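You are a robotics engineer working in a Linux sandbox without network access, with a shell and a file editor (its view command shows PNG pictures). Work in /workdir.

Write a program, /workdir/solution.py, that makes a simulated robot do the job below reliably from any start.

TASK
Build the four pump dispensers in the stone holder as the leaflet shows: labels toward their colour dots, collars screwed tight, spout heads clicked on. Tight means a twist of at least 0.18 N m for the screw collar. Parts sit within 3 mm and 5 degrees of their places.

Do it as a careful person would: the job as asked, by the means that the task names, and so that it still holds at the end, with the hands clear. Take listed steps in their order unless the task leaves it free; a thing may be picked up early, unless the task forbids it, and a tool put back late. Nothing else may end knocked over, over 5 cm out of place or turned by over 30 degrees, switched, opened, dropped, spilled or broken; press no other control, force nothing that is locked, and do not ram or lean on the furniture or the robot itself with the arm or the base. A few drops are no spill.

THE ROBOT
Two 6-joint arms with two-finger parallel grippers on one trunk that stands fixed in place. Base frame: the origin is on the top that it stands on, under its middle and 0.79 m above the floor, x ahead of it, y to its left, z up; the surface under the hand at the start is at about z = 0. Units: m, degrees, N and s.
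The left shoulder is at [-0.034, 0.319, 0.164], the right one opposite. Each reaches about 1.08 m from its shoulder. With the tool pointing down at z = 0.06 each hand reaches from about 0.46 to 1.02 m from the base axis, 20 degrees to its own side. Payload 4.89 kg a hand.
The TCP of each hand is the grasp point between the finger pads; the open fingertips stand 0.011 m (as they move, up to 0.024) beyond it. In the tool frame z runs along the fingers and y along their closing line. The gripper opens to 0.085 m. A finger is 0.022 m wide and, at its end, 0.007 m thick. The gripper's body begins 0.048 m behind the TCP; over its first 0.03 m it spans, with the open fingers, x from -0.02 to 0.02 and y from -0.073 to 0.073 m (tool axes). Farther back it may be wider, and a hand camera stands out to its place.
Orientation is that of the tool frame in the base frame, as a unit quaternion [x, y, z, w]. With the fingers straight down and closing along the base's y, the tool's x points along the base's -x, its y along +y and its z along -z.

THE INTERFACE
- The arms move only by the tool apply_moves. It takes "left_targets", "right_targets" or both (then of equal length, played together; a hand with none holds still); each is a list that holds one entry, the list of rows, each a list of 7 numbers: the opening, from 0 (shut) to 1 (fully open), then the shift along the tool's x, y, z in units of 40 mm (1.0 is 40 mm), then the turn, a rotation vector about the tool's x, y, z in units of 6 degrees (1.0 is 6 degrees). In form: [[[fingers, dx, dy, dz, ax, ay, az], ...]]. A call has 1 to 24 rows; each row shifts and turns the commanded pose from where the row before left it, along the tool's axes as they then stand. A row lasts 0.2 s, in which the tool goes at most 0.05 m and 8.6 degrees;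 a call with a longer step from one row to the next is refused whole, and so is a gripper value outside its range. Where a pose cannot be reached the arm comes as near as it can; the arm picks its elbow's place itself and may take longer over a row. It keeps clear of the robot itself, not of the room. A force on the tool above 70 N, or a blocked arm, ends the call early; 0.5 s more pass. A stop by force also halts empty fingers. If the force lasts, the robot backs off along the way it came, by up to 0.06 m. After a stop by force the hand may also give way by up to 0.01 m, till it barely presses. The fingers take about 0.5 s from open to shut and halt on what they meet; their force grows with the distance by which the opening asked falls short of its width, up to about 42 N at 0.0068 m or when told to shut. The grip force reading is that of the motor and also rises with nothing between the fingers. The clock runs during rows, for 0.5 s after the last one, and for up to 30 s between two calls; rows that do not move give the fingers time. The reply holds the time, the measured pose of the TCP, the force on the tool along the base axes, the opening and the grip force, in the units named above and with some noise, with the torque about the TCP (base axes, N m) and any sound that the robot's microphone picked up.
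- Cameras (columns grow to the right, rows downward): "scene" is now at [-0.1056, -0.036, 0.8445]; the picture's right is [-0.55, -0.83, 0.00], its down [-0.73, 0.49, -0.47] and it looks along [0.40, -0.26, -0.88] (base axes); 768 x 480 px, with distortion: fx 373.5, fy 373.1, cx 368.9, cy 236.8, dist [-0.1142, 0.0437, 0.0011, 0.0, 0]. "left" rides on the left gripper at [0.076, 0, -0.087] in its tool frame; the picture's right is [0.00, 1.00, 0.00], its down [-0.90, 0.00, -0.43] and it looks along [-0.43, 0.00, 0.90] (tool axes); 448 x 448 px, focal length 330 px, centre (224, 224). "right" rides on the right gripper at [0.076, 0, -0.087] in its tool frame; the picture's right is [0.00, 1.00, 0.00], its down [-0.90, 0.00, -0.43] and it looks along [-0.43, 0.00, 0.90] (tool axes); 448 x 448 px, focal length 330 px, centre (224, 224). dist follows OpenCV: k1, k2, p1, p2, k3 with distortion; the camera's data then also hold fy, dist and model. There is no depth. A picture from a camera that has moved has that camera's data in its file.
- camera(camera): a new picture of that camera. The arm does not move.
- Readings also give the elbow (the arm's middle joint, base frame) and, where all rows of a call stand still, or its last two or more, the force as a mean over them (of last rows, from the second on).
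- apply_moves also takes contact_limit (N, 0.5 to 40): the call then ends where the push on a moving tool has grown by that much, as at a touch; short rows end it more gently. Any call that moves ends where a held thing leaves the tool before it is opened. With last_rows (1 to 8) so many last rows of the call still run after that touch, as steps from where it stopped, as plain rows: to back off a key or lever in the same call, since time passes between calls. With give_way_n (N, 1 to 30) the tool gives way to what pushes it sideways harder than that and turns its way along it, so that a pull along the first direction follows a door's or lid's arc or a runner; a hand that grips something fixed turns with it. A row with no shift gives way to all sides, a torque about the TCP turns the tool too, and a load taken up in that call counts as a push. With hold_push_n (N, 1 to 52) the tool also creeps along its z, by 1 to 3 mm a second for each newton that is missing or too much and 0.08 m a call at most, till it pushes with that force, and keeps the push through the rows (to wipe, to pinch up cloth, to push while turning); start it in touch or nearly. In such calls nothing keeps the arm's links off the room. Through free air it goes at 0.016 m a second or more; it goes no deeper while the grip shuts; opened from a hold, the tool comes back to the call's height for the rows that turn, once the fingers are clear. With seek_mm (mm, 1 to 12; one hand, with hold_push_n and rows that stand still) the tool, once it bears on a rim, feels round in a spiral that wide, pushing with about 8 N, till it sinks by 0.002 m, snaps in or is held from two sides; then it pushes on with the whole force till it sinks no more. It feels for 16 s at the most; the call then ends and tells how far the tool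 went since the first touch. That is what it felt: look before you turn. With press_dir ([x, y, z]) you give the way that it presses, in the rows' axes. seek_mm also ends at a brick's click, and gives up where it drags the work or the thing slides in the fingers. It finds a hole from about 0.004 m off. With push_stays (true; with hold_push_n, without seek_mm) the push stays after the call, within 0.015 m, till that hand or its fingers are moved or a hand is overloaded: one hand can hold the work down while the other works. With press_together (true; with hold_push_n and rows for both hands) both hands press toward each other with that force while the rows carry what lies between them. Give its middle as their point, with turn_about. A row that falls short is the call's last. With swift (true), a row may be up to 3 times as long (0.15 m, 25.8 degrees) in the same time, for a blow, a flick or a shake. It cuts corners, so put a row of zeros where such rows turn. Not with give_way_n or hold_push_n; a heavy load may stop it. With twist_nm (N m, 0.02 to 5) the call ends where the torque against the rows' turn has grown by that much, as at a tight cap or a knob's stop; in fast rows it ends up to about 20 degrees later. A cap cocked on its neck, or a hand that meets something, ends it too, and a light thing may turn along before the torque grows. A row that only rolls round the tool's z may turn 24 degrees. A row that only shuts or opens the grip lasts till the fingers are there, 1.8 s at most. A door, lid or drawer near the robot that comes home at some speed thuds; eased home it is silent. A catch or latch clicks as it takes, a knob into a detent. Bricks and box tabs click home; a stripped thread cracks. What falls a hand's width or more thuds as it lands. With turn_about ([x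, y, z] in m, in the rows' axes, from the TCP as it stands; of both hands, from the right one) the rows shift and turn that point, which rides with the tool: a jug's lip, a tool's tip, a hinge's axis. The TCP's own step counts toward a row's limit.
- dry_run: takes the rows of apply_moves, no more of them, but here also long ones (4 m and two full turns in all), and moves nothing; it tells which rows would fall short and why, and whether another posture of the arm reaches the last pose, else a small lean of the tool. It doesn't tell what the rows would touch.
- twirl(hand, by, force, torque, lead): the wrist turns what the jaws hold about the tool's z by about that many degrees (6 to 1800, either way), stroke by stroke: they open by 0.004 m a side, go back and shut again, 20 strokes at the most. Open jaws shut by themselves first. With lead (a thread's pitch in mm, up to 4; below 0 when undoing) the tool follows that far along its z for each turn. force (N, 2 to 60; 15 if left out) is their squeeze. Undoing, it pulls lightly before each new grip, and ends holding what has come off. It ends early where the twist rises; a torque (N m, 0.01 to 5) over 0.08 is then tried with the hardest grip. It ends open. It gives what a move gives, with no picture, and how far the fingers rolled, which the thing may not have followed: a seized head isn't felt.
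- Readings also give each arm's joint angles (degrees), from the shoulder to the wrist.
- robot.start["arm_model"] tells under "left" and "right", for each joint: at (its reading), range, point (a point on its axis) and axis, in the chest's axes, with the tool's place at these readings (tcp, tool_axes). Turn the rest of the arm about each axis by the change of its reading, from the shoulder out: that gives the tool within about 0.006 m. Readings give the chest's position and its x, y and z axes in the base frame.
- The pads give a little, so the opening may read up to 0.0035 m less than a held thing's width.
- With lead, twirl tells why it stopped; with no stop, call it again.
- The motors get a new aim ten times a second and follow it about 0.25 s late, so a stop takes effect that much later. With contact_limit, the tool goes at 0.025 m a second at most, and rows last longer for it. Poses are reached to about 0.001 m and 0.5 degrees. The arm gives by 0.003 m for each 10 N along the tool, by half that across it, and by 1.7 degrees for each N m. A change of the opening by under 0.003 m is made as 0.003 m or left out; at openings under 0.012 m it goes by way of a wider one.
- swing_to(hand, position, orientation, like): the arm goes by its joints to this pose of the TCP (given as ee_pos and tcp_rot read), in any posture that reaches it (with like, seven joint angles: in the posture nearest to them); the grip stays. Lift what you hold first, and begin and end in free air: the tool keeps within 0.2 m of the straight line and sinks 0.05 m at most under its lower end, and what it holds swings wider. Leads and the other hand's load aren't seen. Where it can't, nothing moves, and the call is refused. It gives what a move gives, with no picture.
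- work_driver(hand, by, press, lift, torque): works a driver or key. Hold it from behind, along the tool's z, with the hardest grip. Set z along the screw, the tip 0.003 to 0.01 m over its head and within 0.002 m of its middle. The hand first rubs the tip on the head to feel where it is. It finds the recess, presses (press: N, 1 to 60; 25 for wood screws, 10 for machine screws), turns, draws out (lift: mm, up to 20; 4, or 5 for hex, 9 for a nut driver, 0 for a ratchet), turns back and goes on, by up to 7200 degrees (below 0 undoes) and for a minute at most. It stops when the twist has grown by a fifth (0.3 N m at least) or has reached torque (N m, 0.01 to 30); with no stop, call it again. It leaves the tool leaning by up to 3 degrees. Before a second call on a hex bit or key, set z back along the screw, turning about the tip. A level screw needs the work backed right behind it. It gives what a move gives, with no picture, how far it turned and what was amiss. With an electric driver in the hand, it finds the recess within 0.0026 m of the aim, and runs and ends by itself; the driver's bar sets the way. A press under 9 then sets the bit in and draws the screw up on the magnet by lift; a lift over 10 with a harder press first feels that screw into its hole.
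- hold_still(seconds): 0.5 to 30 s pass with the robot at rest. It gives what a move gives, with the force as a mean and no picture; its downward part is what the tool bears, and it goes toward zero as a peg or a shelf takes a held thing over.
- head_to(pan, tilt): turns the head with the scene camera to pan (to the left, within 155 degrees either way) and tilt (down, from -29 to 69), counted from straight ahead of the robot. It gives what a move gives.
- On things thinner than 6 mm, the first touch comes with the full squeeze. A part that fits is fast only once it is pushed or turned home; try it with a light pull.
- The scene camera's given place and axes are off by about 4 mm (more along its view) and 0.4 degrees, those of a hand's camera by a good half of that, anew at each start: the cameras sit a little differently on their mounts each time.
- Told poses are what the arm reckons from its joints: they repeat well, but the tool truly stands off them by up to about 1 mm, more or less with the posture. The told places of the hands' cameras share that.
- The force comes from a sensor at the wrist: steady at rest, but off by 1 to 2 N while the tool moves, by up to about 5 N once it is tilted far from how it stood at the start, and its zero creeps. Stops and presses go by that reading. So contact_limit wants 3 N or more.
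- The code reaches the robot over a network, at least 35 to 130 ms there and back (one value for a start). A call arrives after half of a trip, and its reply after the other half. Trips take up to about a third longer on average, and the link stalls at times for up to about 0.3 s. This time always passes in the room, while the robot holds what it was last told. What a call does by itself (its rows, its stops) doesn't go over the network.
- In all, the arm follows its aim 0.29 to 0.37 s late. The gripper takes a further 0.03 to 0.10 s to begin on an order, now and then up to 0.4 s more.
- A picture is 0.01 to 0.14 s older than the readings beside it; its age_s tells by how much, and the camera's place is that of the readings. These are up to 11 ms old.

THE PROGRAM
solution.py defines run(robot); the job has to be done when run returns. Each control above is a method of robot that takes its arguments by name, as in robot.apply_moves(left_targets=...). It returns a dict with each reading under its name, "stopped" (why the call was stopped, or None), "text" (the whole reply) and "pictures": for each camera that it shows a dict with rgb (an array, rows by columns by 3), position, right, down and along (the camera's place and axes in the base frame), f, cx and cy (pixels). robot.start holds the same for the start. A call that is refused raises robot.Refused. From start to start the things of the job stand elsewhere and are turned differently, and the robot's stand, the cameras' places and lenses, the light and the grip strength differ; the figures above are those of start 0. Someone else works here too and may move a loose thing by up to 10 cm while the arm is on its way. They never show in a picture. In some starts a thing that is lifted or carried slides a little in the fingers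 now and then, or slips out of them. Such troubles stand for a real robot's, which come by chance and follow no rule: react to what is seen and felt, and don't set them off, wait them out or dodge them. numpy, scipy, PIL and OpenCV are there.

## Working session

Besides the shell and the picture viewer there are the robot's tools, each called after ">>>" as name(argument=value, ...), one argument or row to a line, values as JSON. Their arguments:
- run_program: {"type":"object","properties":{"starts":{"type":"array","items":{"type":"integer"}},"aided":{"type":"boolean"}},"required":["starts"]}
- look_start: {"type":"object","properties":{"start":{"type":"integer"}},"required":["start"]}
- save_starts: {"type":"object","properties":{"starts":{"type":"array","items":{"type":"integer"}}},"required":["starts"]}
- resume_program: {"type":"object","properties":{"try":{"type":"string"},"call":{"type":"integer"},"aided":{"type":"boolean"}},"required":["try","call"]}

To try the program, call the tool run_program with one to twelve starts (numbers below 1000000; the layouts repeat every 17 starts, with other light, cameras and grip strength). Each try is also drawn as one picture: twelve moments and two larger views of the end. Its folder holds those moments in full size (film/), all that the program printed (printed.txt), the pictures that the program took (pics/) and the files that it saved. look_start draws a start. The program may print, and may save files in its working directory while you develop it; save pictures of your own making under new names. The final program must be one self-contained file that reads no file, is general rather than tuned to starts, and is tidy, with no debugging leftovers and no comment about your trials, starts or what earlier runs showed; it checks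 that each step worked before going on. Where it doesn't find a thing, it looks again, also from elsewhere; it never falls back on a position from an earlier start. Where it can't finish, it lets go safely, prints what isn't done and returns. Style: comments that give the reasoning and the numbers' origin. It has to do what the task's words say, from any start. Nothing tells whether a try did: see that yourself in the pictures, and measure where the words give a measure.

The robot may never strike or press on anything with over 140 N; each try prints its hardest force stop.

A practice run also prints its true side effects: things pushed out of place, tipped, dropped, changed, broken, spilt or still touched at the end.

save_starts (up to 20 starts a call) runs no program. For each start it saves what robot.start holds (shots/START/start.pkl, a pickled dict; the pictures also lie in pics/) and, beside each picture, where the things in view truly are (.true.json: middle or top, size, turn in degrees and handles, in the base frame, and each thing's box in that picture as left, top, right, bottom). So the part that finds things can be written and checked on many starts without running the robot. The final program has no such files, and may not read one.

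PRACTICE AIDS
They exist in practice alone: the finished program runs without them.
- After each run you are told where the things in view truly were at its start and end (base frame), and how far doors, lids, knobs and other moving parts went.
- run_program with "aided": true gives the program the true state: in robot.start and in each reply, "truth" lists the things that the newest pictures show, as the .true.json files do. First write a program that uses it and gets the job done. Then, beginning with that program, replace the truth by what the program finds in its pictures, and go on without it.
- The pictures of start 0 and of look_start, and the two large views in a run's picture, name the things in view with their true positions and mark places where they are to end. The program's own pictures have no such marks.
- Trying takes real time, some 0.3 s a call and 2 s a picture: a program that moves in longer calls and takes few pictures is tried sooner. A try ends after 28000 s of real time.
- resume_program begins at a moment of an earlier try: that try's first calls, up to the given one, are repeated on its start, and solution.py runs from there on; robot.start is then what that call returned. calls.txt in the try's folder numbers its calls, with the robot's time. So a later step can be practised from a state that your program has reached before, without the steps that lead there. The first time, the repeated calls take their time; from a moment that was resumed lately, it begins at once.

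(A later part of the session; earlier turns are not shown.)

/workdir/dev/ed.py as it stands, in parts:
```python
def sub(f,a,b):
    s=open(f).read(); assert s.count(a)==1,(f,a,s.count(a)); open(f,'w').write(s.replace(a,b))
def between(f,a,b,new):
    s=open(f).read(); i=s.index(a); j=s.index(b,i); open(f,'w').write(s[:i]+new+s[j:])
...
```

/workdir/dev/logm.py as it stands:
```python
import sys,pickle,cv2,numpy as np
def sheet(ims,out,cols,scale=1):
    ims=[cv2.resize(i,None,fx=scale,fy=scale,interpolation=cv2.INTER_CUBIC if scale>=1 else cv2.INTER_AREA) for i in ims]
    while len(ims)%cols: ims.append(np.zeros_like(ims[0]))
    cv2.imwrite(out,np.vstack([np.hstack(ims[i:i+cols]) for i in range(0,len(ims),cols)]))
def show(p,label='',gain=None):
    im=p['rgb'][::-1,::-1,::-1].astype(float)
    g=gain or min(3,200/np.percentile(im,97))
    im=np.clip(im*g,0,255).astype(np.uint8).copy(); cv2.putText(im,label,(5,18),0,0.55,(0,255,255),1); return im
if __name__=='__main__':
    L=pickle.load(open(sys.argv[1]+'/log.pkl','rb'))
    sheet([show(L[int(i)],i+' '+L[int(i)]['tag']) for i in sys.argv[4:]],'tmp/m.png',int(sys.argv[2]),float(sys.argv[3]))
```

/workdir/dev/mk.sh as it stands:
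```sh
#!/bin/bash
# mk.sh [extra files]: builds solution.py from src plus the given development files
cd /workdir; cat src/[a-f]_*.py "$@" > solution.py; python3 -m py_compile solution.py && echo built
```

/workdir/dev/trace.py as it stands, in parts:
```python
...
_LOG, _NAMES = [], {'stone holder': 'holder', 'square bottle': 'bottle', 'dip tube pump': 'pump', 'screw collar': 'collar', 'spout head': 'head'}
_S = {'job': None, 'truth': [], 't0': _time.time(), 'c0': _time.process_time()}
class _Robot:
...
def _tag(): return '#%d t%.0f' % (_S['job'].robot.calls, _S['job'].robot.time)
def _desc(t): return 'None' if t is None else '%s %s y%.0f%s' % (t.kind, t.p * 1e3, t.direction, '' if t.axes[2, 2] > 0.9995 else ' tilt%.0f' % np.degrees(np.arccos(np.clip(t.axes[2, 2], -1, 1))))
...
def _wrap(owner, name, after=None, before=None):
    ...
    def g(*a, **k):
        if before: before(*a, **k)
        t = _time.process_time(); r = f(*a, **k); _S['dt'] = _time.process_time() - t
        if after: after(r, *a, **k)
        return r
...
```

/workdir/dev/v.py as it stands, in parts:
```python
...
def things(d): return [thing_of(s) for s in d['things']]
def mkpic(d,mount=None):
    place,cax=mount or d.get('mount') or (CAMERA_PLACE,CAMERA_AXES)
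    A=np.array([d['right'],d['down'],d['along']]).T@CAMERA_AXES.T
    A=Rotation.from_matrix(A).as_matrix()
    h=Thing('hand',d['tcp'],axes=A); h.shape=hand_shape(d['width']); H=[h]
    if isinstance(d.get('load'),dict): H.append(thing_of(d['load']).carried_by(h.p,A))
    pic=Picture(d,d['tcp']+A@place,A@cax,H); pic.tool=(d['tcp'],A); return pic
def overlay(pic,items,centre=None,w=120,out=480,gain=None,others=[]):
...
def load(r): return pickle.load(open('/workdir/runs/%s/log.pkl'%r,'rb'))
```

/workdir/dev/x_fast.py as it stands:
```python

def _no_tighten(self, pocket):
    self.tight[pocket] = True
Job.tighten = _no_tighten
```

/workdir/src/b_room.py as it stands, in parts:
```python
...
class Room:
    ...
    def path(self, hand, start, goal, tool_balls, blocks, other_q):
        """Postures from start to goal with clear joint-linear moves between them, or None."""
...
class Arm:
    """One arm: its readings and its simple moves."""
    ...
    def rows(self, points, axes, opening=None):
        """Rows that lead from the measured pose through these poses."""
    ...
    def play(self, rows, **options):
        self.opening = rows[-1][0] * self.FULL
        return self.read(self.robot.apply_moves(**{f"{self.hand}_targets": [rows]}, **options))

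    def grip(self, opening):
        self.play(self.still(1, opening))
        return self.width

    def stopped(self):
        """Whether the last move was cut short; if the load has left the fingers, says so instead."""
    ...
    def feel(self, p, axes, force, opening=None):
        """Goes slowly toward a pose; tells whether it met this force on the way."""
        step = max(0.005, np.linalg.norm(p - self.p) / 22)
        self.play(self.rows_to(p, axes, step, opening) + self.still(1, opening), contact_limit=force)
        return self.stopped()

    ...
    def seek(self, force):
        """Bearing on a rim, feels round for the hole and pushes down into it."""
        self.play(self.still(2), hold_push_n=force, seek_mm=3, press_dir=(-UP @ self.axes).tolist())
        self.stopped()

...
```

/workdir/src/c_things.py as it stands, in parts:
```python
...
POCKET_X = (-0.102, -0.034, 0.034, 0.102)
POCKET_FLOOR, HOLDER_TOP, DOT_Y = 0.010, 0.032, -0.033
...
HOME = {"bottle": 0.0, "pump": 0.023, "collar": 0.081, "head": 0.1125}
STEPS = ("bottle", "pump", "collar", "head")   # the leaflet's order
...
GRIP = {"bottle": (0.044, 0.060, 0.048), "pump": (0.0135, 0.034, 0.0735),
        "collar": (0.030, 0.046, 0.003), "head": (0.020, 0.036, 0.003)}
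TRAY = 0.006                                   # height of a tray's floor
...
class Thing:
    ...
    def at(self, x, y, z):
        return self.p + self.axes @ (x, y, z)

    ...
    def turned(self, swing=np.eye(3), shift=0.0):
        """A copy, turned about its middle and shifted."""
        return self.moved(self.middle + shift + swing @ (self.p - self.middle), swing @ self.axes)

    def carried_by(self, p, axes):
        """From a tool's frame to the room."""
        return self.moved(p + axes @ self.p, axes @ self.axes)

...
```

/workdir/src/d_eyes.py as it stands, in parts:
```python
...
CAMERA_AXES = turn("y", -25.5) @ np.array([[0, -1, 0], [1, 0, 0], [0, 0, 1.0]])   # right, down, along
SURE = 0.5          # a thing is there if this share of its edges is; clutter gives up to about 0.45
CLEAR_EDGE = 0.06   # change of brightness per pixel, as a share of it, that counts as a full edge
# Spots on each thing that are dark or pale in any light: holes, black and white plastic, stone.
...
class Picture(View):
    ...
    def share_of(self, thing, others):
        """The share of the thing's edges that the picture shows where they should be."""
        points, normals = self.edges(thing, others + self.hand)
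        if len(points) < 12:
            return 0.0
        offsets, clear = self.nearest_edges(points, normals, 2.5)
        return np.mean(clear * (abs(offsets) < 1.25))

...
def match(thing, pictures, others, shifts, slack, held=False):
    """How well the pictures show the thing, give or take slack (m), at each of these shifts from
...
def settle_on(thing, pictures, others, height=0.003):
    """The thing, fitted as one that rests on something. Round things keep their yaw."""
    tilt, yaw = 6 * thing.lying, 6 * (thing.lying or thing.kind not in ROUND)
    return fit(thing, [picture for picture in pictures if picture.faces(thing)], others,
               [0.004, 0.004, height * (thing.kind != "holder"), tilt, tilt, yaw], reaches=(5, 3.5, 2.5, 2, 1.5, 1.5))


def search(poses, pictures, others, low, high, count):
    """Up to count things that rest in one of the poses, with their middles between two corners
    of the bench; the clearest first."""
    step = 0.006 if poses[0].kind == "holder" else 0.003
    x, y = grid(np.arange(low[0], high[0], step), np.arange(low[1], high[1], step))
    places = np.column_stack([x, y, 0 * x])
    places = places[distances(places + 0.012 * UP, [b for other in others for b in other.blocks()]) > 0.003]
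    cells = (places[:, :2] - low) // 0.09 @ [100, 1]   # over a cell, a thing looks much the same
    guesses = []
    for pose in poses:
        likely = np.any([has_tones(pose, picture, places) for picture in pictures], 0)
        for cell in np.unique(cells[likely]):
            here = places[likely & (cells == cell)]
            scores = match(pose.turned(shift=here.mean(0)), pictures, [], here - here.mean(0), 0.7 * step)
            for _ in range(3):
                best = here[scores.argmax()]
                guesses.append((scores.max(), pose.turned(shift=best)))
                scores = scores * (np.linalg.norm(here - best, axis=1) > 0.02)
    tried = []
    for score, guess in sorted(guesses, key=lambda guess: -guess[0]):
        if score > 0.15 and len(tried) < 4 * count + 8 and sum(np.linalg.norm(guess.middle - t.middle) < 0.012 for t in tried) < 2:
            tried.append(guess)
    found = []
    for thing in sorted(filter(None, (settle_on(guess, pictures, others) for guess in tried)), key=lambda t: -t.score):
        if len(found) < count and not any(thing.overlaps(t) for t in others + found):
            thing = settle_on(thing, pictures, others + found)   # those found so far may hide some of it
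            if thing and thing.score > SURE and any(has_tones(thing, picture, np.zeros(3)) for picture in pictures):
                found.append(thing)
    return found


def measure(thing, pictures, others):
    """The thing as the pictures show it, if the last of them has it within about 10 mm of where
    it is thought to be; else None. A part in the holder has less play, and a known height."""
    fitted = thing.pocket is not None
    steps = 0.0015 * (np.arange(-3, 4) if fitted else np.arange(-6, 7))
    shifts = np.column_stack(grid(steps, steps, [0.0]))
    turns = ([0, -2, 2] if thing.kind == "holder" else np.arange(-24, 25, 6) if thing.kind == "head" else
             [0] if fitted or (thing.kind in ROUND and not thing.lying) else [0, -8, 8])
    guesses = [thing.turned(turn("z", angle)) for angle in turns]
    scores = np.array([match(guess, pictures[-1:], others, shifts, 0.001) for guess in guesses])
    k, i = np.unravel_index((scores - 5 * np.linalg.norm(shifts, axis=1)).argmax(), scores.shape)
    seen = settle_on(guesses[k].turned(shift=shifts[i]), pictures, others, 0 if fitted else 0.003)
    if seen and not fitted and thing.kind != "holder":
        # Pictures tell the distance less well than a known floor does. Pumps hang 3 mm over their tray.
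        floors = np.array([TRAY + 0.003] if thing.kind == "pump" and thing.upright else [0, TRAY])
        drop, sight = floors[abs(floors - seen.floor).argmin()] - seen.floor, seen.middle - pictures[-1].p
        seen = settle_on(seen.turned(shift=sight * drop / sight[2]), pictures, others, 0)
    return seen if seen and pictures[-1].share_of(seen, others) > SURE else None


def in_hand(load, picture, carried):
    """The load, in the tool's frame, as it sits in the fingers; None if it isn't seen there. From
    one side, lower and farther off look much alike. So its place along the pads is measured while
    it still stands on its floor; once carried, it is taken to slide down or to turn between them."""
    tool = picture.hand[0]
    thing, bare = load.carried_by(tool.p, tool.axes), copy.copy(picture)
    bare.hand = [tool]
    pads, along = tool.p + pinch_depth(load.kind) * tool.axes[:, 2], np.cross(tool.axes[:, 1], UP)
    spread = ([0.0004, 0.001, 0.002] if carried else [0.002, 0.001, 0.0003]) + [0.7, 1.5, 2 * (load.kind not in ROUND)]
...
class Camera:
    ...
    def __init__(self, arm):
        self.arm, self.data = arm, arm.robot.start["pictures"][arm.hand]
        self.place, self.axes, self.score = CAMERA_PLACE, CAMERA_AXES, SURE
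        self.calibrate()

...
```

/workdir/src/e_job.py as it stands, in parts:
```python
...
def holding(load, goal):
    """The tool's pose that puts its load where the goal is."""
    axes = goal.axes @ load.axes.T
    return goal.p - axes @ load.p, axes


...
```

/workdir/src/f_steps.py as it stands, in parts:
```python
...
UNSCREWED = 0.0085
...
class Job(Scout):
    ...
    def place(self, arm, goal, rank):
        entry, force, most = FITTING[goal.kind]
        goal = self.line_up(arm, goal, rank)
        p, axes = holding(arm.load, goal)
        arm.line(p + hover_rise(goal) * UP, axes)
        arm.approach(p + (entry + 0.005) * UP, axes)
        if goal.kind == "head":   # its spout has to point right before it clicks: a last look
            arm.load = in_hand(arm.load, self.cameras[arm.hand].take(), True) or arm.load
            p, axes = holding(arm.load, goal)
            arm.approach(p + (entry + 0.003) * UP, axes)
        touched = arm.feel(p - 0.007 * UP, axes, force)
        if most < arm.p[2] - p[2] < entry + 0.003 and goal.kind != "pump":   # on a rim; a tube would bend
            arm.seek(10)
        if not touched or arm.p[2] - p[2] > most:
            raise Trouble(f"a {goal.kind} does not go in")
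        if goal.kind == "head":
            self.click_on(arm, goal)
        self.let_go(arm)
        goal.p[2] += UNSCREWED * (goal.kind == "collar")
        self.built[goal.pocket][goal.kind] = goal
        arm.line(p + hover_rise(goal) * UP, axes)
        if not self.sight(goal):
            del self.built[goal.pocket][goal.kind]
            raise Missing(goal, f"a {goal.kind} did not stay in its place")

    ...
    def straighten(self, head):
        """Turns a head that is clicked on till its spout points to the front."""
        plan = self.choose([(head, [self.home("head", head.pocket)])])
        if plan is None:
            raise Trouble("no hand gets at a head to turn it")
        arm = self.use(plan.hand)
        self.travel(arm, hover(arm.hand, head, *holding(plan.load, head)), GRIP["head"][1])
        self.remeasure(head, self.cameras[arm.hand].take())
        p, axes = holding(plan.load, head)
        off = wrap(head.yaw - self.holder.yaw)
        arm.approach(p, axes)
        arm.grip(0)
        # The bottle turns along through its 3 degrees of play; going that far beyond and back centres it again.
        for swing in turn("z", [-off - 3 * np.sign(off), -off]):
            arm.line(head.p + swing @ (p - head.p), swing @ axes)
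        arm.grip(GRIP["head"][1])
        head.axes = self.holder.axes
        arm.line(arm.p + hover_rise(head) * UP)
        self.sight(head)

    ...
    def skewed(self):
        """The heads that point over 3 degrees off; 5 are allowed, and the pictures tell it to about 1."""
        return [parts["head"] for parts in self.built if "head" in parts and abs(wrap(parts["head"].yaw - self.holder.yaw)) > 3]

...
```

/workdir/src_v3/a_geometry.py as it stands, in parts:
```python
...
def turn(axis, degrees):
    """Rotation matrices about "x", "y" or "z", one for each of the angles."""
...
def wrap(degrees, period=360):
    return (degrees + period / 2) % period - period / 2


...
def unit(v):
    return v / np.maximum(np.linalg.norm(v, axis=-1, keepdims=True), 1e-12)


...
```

View /workdir/tmp/m.png

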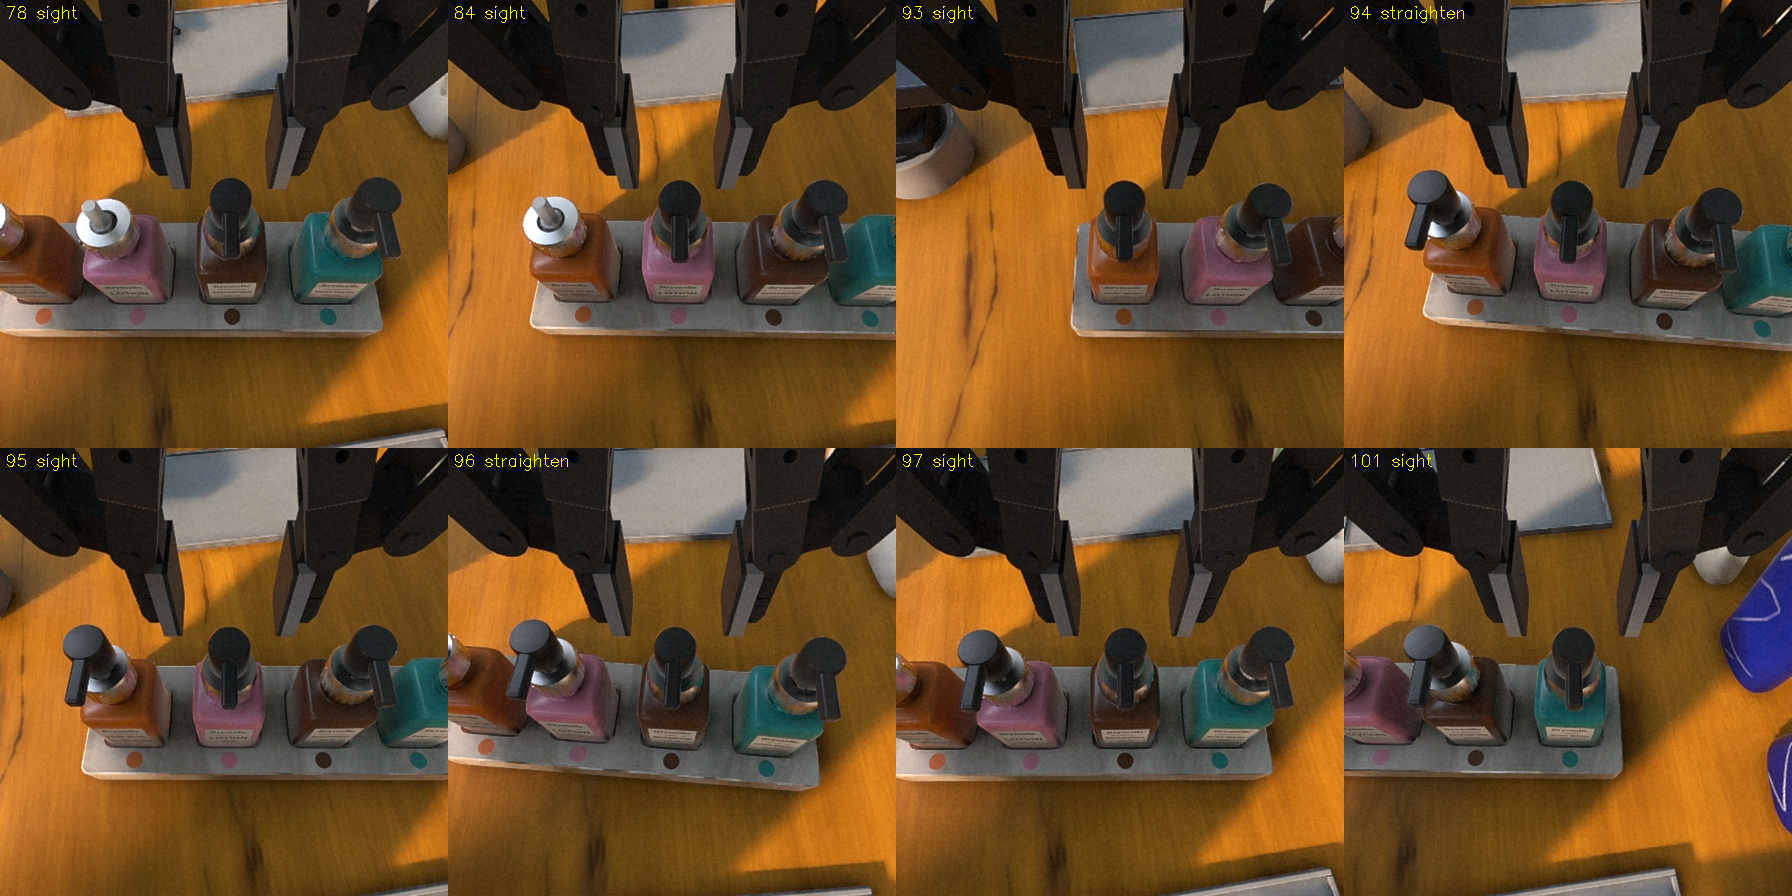

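```bash
cd /workdir; export OMP_NUM_THREADS=1 OPENBLAS_NUM_THREADS=1; cat > tmp/t_h.py <<'E'
import sys; sys.path.insert(0,'/workdir/dev')
from v import *
L=load('024_start14'); P=[mkpic(L[i]) for i in (25,26)]
T=things(L[26]); b=min((t for t in T if t.kind=='bottle'),key=lambda t:np.linalg.norm(t.p-[.422,.004,0])); O=[t for t in T if t is not b]
print(b.p*1e3,b.yaw,[p.share_of(b,O) for p in P], measure(b,P,O))
s=settle_on(b,P,O); print(s.p*1e3,s.yaw,s.score,[p.share_of(s,O) for p in P])
ims=[overlay(p,[(s,(0,255,0))],s.middle,160,others=O) for p in P]
L=load('024_start5')
for i in (78,84,97):
    p=mkpic(L[i]); T=things(L[i]); h=min((t for t in T if t.kind=='head' and t.pocket is not None),key=lambda t:np.linalg.norm(t.p[:2]-L[i]['tcp'][:2])); O=[t for t in T if t is not h]
    m=measure(h,[p],O); print(i,h.yaw,m.yaw,m.score)
    for a in (-6,-3,0,3,6):
        s=settle_on(h.turned(turn('z',a)),[p],O,0); print('   ',a,round(s.yaw,1),round(s.score,2),round(p.share_of(s,O),2),(s.p-h.p)*1e3)
    if i<90: ims.append(overlay(p,[(m,(0,255,0))],m.middle,110,others=O))
sheet(ims,'tmp/m.png',4)
E
python3 tmp/t_h.py
```

```text
[422.15   3.87   6.  ] 0.2567476097702269 [np.float64(0.8042296413926238), np.float64(0.4822010583723877)] None
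[422.51   4.18   6.8 ] 0.6093263564061264 0.7013753030823755 [np.float64(0.7978694815922923), np.float64(0.6962258372724988)]
78 -8.029492244248207 -3.731896344175362 0.5707821138186934
    -6 -20.3 0.52 0.55 [1.25 0.47 0.  ]
    -3 -7.9 0.66 0.69 [1.26 0.47 0.  ]
    0 -7.7 0.65 0.7 [1.23 0.48 0.  ]
    3 -7.7 0.65 0.71 [1.22 0.49 0.  ]
    6 -7.7 0.65 0.71 [1.22 0.49 0.  ]
84 -8.029492244248207 -4.022304091631594 0.6571553986024373
    -6 -22.2 0.56 0.56 [ 1.21 -0.44  0.  ]
    -3 -7.9 0.78 0.81 [ 1.16 -0.34  0.  ]
    0 -7.8 0.78 0.82 [ 1.16 -0.33  0.  ]
    3 -7.8 0.78 0.82 [ 1.15 -0.33  0.  ]
    6 -7.8 0.78 0.81 [ 1.14 -0.32  0.  ]
97 -8.029492244248207 -4.305020761270115 0.630365746484735
    -6 -9.0 0.74 0.74 [ 0.23 -0.54  0.  ]
    -3 -9.0 0.74 0.74 [ 0.22 -0.54  0.  ]
    0 -9.0 0.74 0.74 [ 0.22 -0.54  0.  ]
    3 -8.9 0.73 0.75 [ 0.21 -0.54  0.  ]
    6 -4.3 0.63 0.67 [ 0.25 -0.56  0.  ]
```

View /workdir/tmp/m.png

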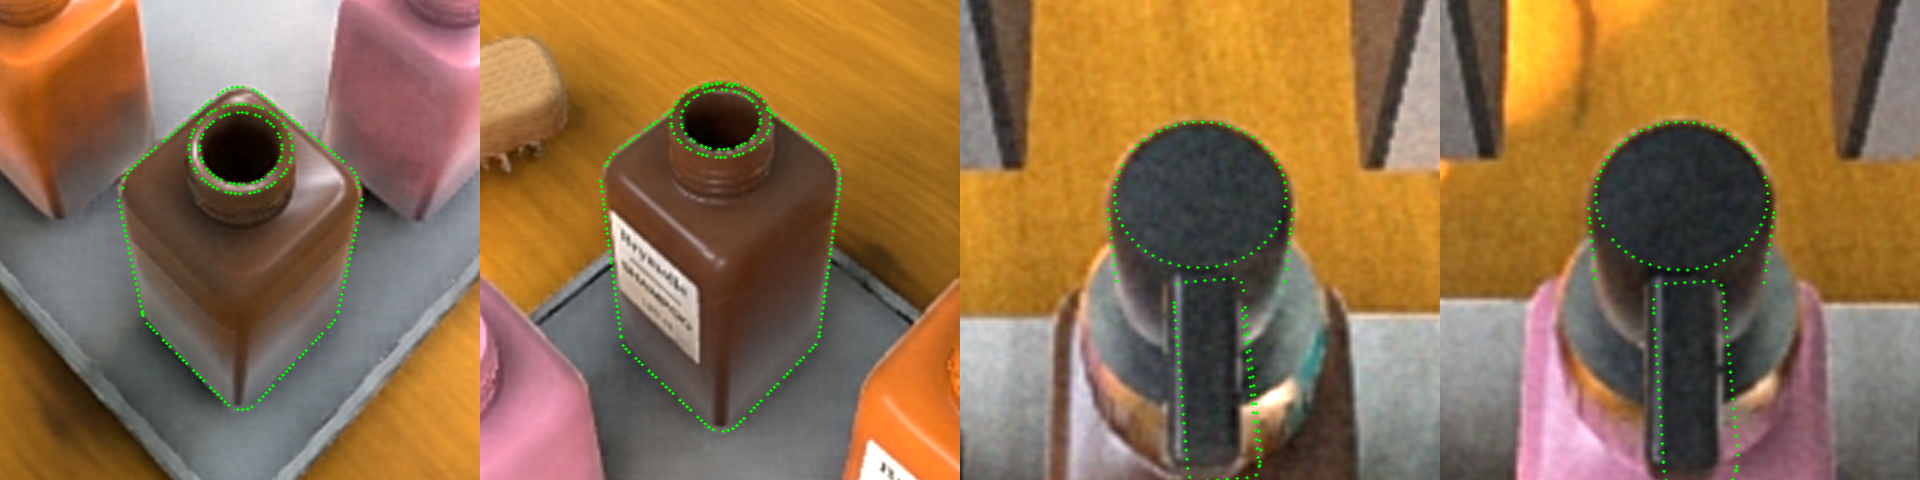

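```bash
cd /workdir; export OMP_NUM_THREADS=1 OPENBLAS_NUM_THREADS=1; cp -r src src_v4; cat dev/ed.py; python3 - <<'E'
import sys; sys.path.insert(0,'/workdir/dev')
from ed import *
between(D,'    guesses = [thing.turned(turn("z", angle)) for angle in turns]','def in_hand(','''    guesses = []
    for guess in (thing.turned(turn("z", angle)) for angle in turns):
        scores = match(guess, pictures[-1:], others, shifts, 0.001) - 5 * np.linalg.norm(shifts, axis=1)
        guesses.append((scores.max(), guess.turned(shift=shifts[scores.argmax()])))
    fits = [settle_on(guess, pictures, others, 0 if fitted else 0.003) for _, guess in sorted(guesses, key=lambda g: -g[0])[:3]]
    seen = max(filter(None, fits), key=lambda t: t.score, default=None)
    if not seen or pictures[-1].share_of(seen, others) < SURE[thing.kind]:
        return None
    if fitted or thing.kind == "holder":
        return seen
    # Pictures tell the distance less well than a known floor does. Pumps hang 3 mm over their tray.
    floors = np.array([TRAY + 0.003] if thing.kind == "pump" and thing.upright else [0, TRAY])
    drop, sight = floors[abs(floors - seen.floor).argmin()] - seen.floor, seen.middle - pictures[-1].p
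    return settle_on(seen.turned(shift=sight * drop / sight[2]), pictures, others, 0)


''')
sub(D,'''SURE = 0.5          # a thing is there if this share of its edges is; clutter gives up to about 0.45
''','''# A thing is there if this share of its edges is. Clutter mimics a small shape more easily than a big one.
SURE = {"holder": 0.3, "bottle": 0.5, "pump": 0.5, "collar": 0.5, "head": 0.5}
''')
sub(D,'thing.score > SURE and','thing.score > SURE[thing.kind] and')
sub(D,'CAMERA_PLACE, CAMERA_AXES, SURE','CAMERA_PLACE, CAMERA_AXES, 0.5')
E
grep -n "SURE" src/*.py; sed -n '/^def measure/,/^def in_hand/p' src/d_eyes.py
cat > tmp/t_neg.py <<'E'
import sys; sys.path.insert(0,'/workdir/dev')
import v
from v import *
for k in SURE: SURE[k]=-1
rng=np.random.default_rng(0)
res={}
def note(k,s): res.setdefault(k,[]).append(s)
for r in sys.argv[1:]:
    L=load(r)
    for i,d in enumerate(L):
        if d['tag'] not in('peek','pick','sight'): continue
        p=mkpic(d); T=things(d); H=[t for t in T if t.kind=='holder'][0]
        def sc(t,O):
            m=measure(t,[p],O); return (p.share_of(m,O),r,i) if m else (0,r,i)
        if d['tag']=='peek':   # the part is not there yet
            ld=d['load']; k=ld['kind']
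            pk=int(np.argmin([np.linalg.norm((H.at(x,0,0)-d['tcp'])[:2]) for x in POCKET_X]))
            if any(t.kind==k and t.pocket==pk for t in T): continue
            t=Thing(k,H.at(POCKET_X[pk],0,POCKET_FLOOR+HOME[k]+UNSCREWED*(k=='collar')),H.yaw); t.pocket=pk
            note('absent fitted '+k,sc(t,T))
        elif d['tag']=='pick' and L[i-1]['tag']!='pick':
            loose=[t for t in T if t.pocket is None and t.kind in STEPS]
            me=min(loose,key=lambda t:np.linalg.norm((t.p-d['tcp'])[:2]))
            if me.kind=='pump': continue
            for _ in range(2):
                t=me.turned(shift=np.append(unit(rng.normal(size=2))*(0.06 if me.kind=='bottle' else 0.04),0))
                if min(np.linalg.norm((t.p-o.p)[:2]) for o in T)>0.035: note('absent loose '+t.kind,sc(t,T))
for k in sorted(res): print(k,len(res[k]),[(round(s,2),r[4:],i) for s,r,i in sorted(res[k])[::-1][:5]])
E
python3 tmp/t_neg.py 024_start7 024_start14 024_start5 024_start9 024_start16
```

```text
def sub(f,a,b):
    s=open(f).read(); assert s.count(a)==1,(f,a,s.count(a)); open(f,'w').write(s.replace(a,b))
def between(f,a,b,new):
    s=open(f).read(); i=s.index(a); j=s.index(b,i); open(f,'w').write(s[:i]+new+s[j:])
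A,B,C,D,E,F=['/workdir/src/'+n+'.py' for n in ('a_geometry','b_room','c_things','d_eyes','e_job','f_steps')]
T='/workdir/dev/trace.py'
src/d_eyes.py:9:SURE = {"holder": 0.3, "bottle": 0.5, "pump": 0.5, "collar": 0.5, "head": 0.5}
src/d_eyes.py:259:            if thing and thing.score > SURE[thing.kind] and any(has_tones(thing, picture, np.zeros(3)) for picture in pictures):
src/d_eyes.py:278:    if not seen or pictures[-1].share_of(seen, others) < SURE[thing.kind]:
def measure(thing, pictures, others):
    """The thing as the pictures show it, if the last of them has it within about 10 mm of where
    it is thought to be; else None. A part in the holder has less play, and a known height."""
    fitted = thing.pocket is not None
    steps = 0.0015 * (np.arange(-3, 4) if fitted else np.arange(-6, 7))
    shifts = np.column_stack(grid(steps, steps, [0.0]))
    turns = ([0, -2, 2] if thing.kind == "holder" else np.arange(-24, 25, 6) if thing.kind == "head" else
             [0] if fitted or (thing.kind in ROUND and not thing.lying) else [0, -8, 8])
    guesses = []
    for guess in (thing.turned(turn("z", angle)) for angle in turns):
        scores = match(guess, pictures[-1:], others, shifts, 0.001) - 5 * np.linalg.norm(shifts, axis=1)
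        guesses.append((scores.max(), guess.turned(shift=shifts[scores.argmax()])))
    fits = [settle_on(guess, pictures, others, 0 if fitted else 0.003) for _, guess in sorted(guesses, key=lambda g: -g[0])[:3]]
    seen = max(filter(None, fits), key=lambda t: t.score, default=None)
    if not seen or pictures[-1].share_of(seen, others) < SURE[thing.kind]:
        return None
    if fitted or thing.kind == "holder":
        return seen
    # Pictures tell the distance less well than a known floor does. Pumps hang 3 mm over their tray.
    floors = np.array([TRAY + 0.003] if thing.kind == "pump" and thing.upright else [0, TRAY])
    drop, sight = floors[abs(floors - seen.floor).argmin()] - seen.floor, seen.middle - pictures[-1].p
    return settle_on(seen.turned(shift=sight * drop / sight[2]), pictures, others, 0)


def in_hand(load, picture, carried):
absent fitted bottle 11 [(np.float64(0.64), 'start7', 29), (np.float64(0.34), 'start14', 19), (np.float64(0.32), 'start7', 38), (np.float64(0.32), 'start9', 10), (np.float64(0.31), 'start7', 19)]
absent fitted collar 13 [(np.float64(0.5), 'start14', 72), (np.float64(0.49), 'start14', 82), (np.float64(0.49), 'start7', 68), (np.float64(0.47), 'start14', 67), (np.float64(0.47), 'start16', 51)]
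absent fitted head 20 [(np.float64(0.44), 'start7', 95), (np.float64(0.43), 'start5', 76), (np.float64(0.42), 'start5', 91), (np.float64(0.41), 'start7', 104), (np.float64(0.4), 'start5', 82)]
absent fitted pump 10 [(np.float64(0.81), 'start7', 43), (np.float64(0.78), 'start5', 30), (np.float64(0.78), 'start5', 35), (np.float64(0.77), 'start9', 38), (np.float64(0.75), 'start16', 36)]
absent loose bottle 42 [(np.float64(0.33), 'start7', 26), (np.float64(0.32), 'start14', 34), (np.float64(0.31), 'start5', 12), (np.float64(0.3), 'start7', 16), (np.float64(0.28), 'start16', 18)]
absent loose collar 40 [(np.float64(0.71), 'start14', 69), (np.float64(0.58), 'start16', 63), (np.float64(0.46), 'start5', 62), (np.float64(0.37), 'start5', 62), (np.float64(0.35), 'start14', 74)]
absent loose head 43 [(np.float64(0.51), 'start5', 67), (np.float64(0.51), 'start5', 67), (np.float64(0.43), 'start9', 90), (np.float64(0.35), 'start7', 80), (np.float64(0.34), 'start14', 96)]
```

```bash
cd /workdir; python3 - <<'E'
import sys; sys.path.insert(0,'/workdir/dev')
from ed import *
sub(F,'''        if most < arm.p[2] - p[2] < entry + 0.003 and goal.kind != "pump":   # on a rim; a tube would bend
            arm.seek(10)
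''','''        caught = lambda: most < arm.p[2] - p[2] < entry + 0.003 and goal.kind != "pump"   # a tube would bend
        if caught():   # on a chamfer, which has shifted the hand: push on from where it is now
            touched = arm.feel(np.append(arm.p[:2], p[2] - 0.009), axes, 2 * force)
        if caught():   # on a rim
            arm.seek(10)
''')
sub(F,'''        p, axes = holding(plan.load, head)
        off = wrap(head.yaw - self.holder.yaw)
''','''        if head not in self.skewed():
            return
        p, axes = holding(plan.load, head)
        off = wrap(head.yaw - self.holder.yaw)
''')
E
cat > dev/x_drop.py <<'E'

_D = {'rows': None, 'rng': None, 'n': 0}
_DROP_P = {'bottle': 0.3, 'pump': 0.3, 'collar': 0.3, 'head': 0.3}
def _arm_drop(j, plan):
    if _D['rng'] is None: _D['rng'] = np.random.default_rng(int(abs(j.robot.start['pictures']['scene']['position'][0]) * 1e6))
    _D['rows'] = int(_D['rng'].integers(3, 28)) if _D['rng'].random() < _DROP_P[plan.thing.kind] else None
_wrap(Job, 'pick', before=_arm_drop)
_move0 = Arm.move
def _move(arm, rows):
    if arm.load and _D['rows'] is not None:
        if _D['rows'] < len(rows):
            r = [list(x) for x in rows[:_D['rows'] + 1]]; r[-1][0] = (GRIP[arm.load.kind][0] + 0.012) / Arm.FULL + 0.12 * (arm.load.kind == 'pump'); _D['rows'] = None
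            arm.play(r); print('DROP', _tag(), _desc(arm.load.carried_by(arm.p, arm.axes))); arm.grip(0); arm.stopped()
        _D['rows'] -= len(rows)
    _move0(arm, rows)
Arm.move = _move
def _show_truth(r, j, kind, place):
    print('    TRUE', [(np.rint(np.array(x['centre']) * 1e3).astype(int).tolist(), x['tilt']) for x in _S['truth'] if _NAMES.get(x['name']) == kind])
_wrap(Job, 'find', _show_truth)
E
dev/mk.sh dev/trace.py dev/x_fast.py dev/x_drop.py
```

```text
built
```

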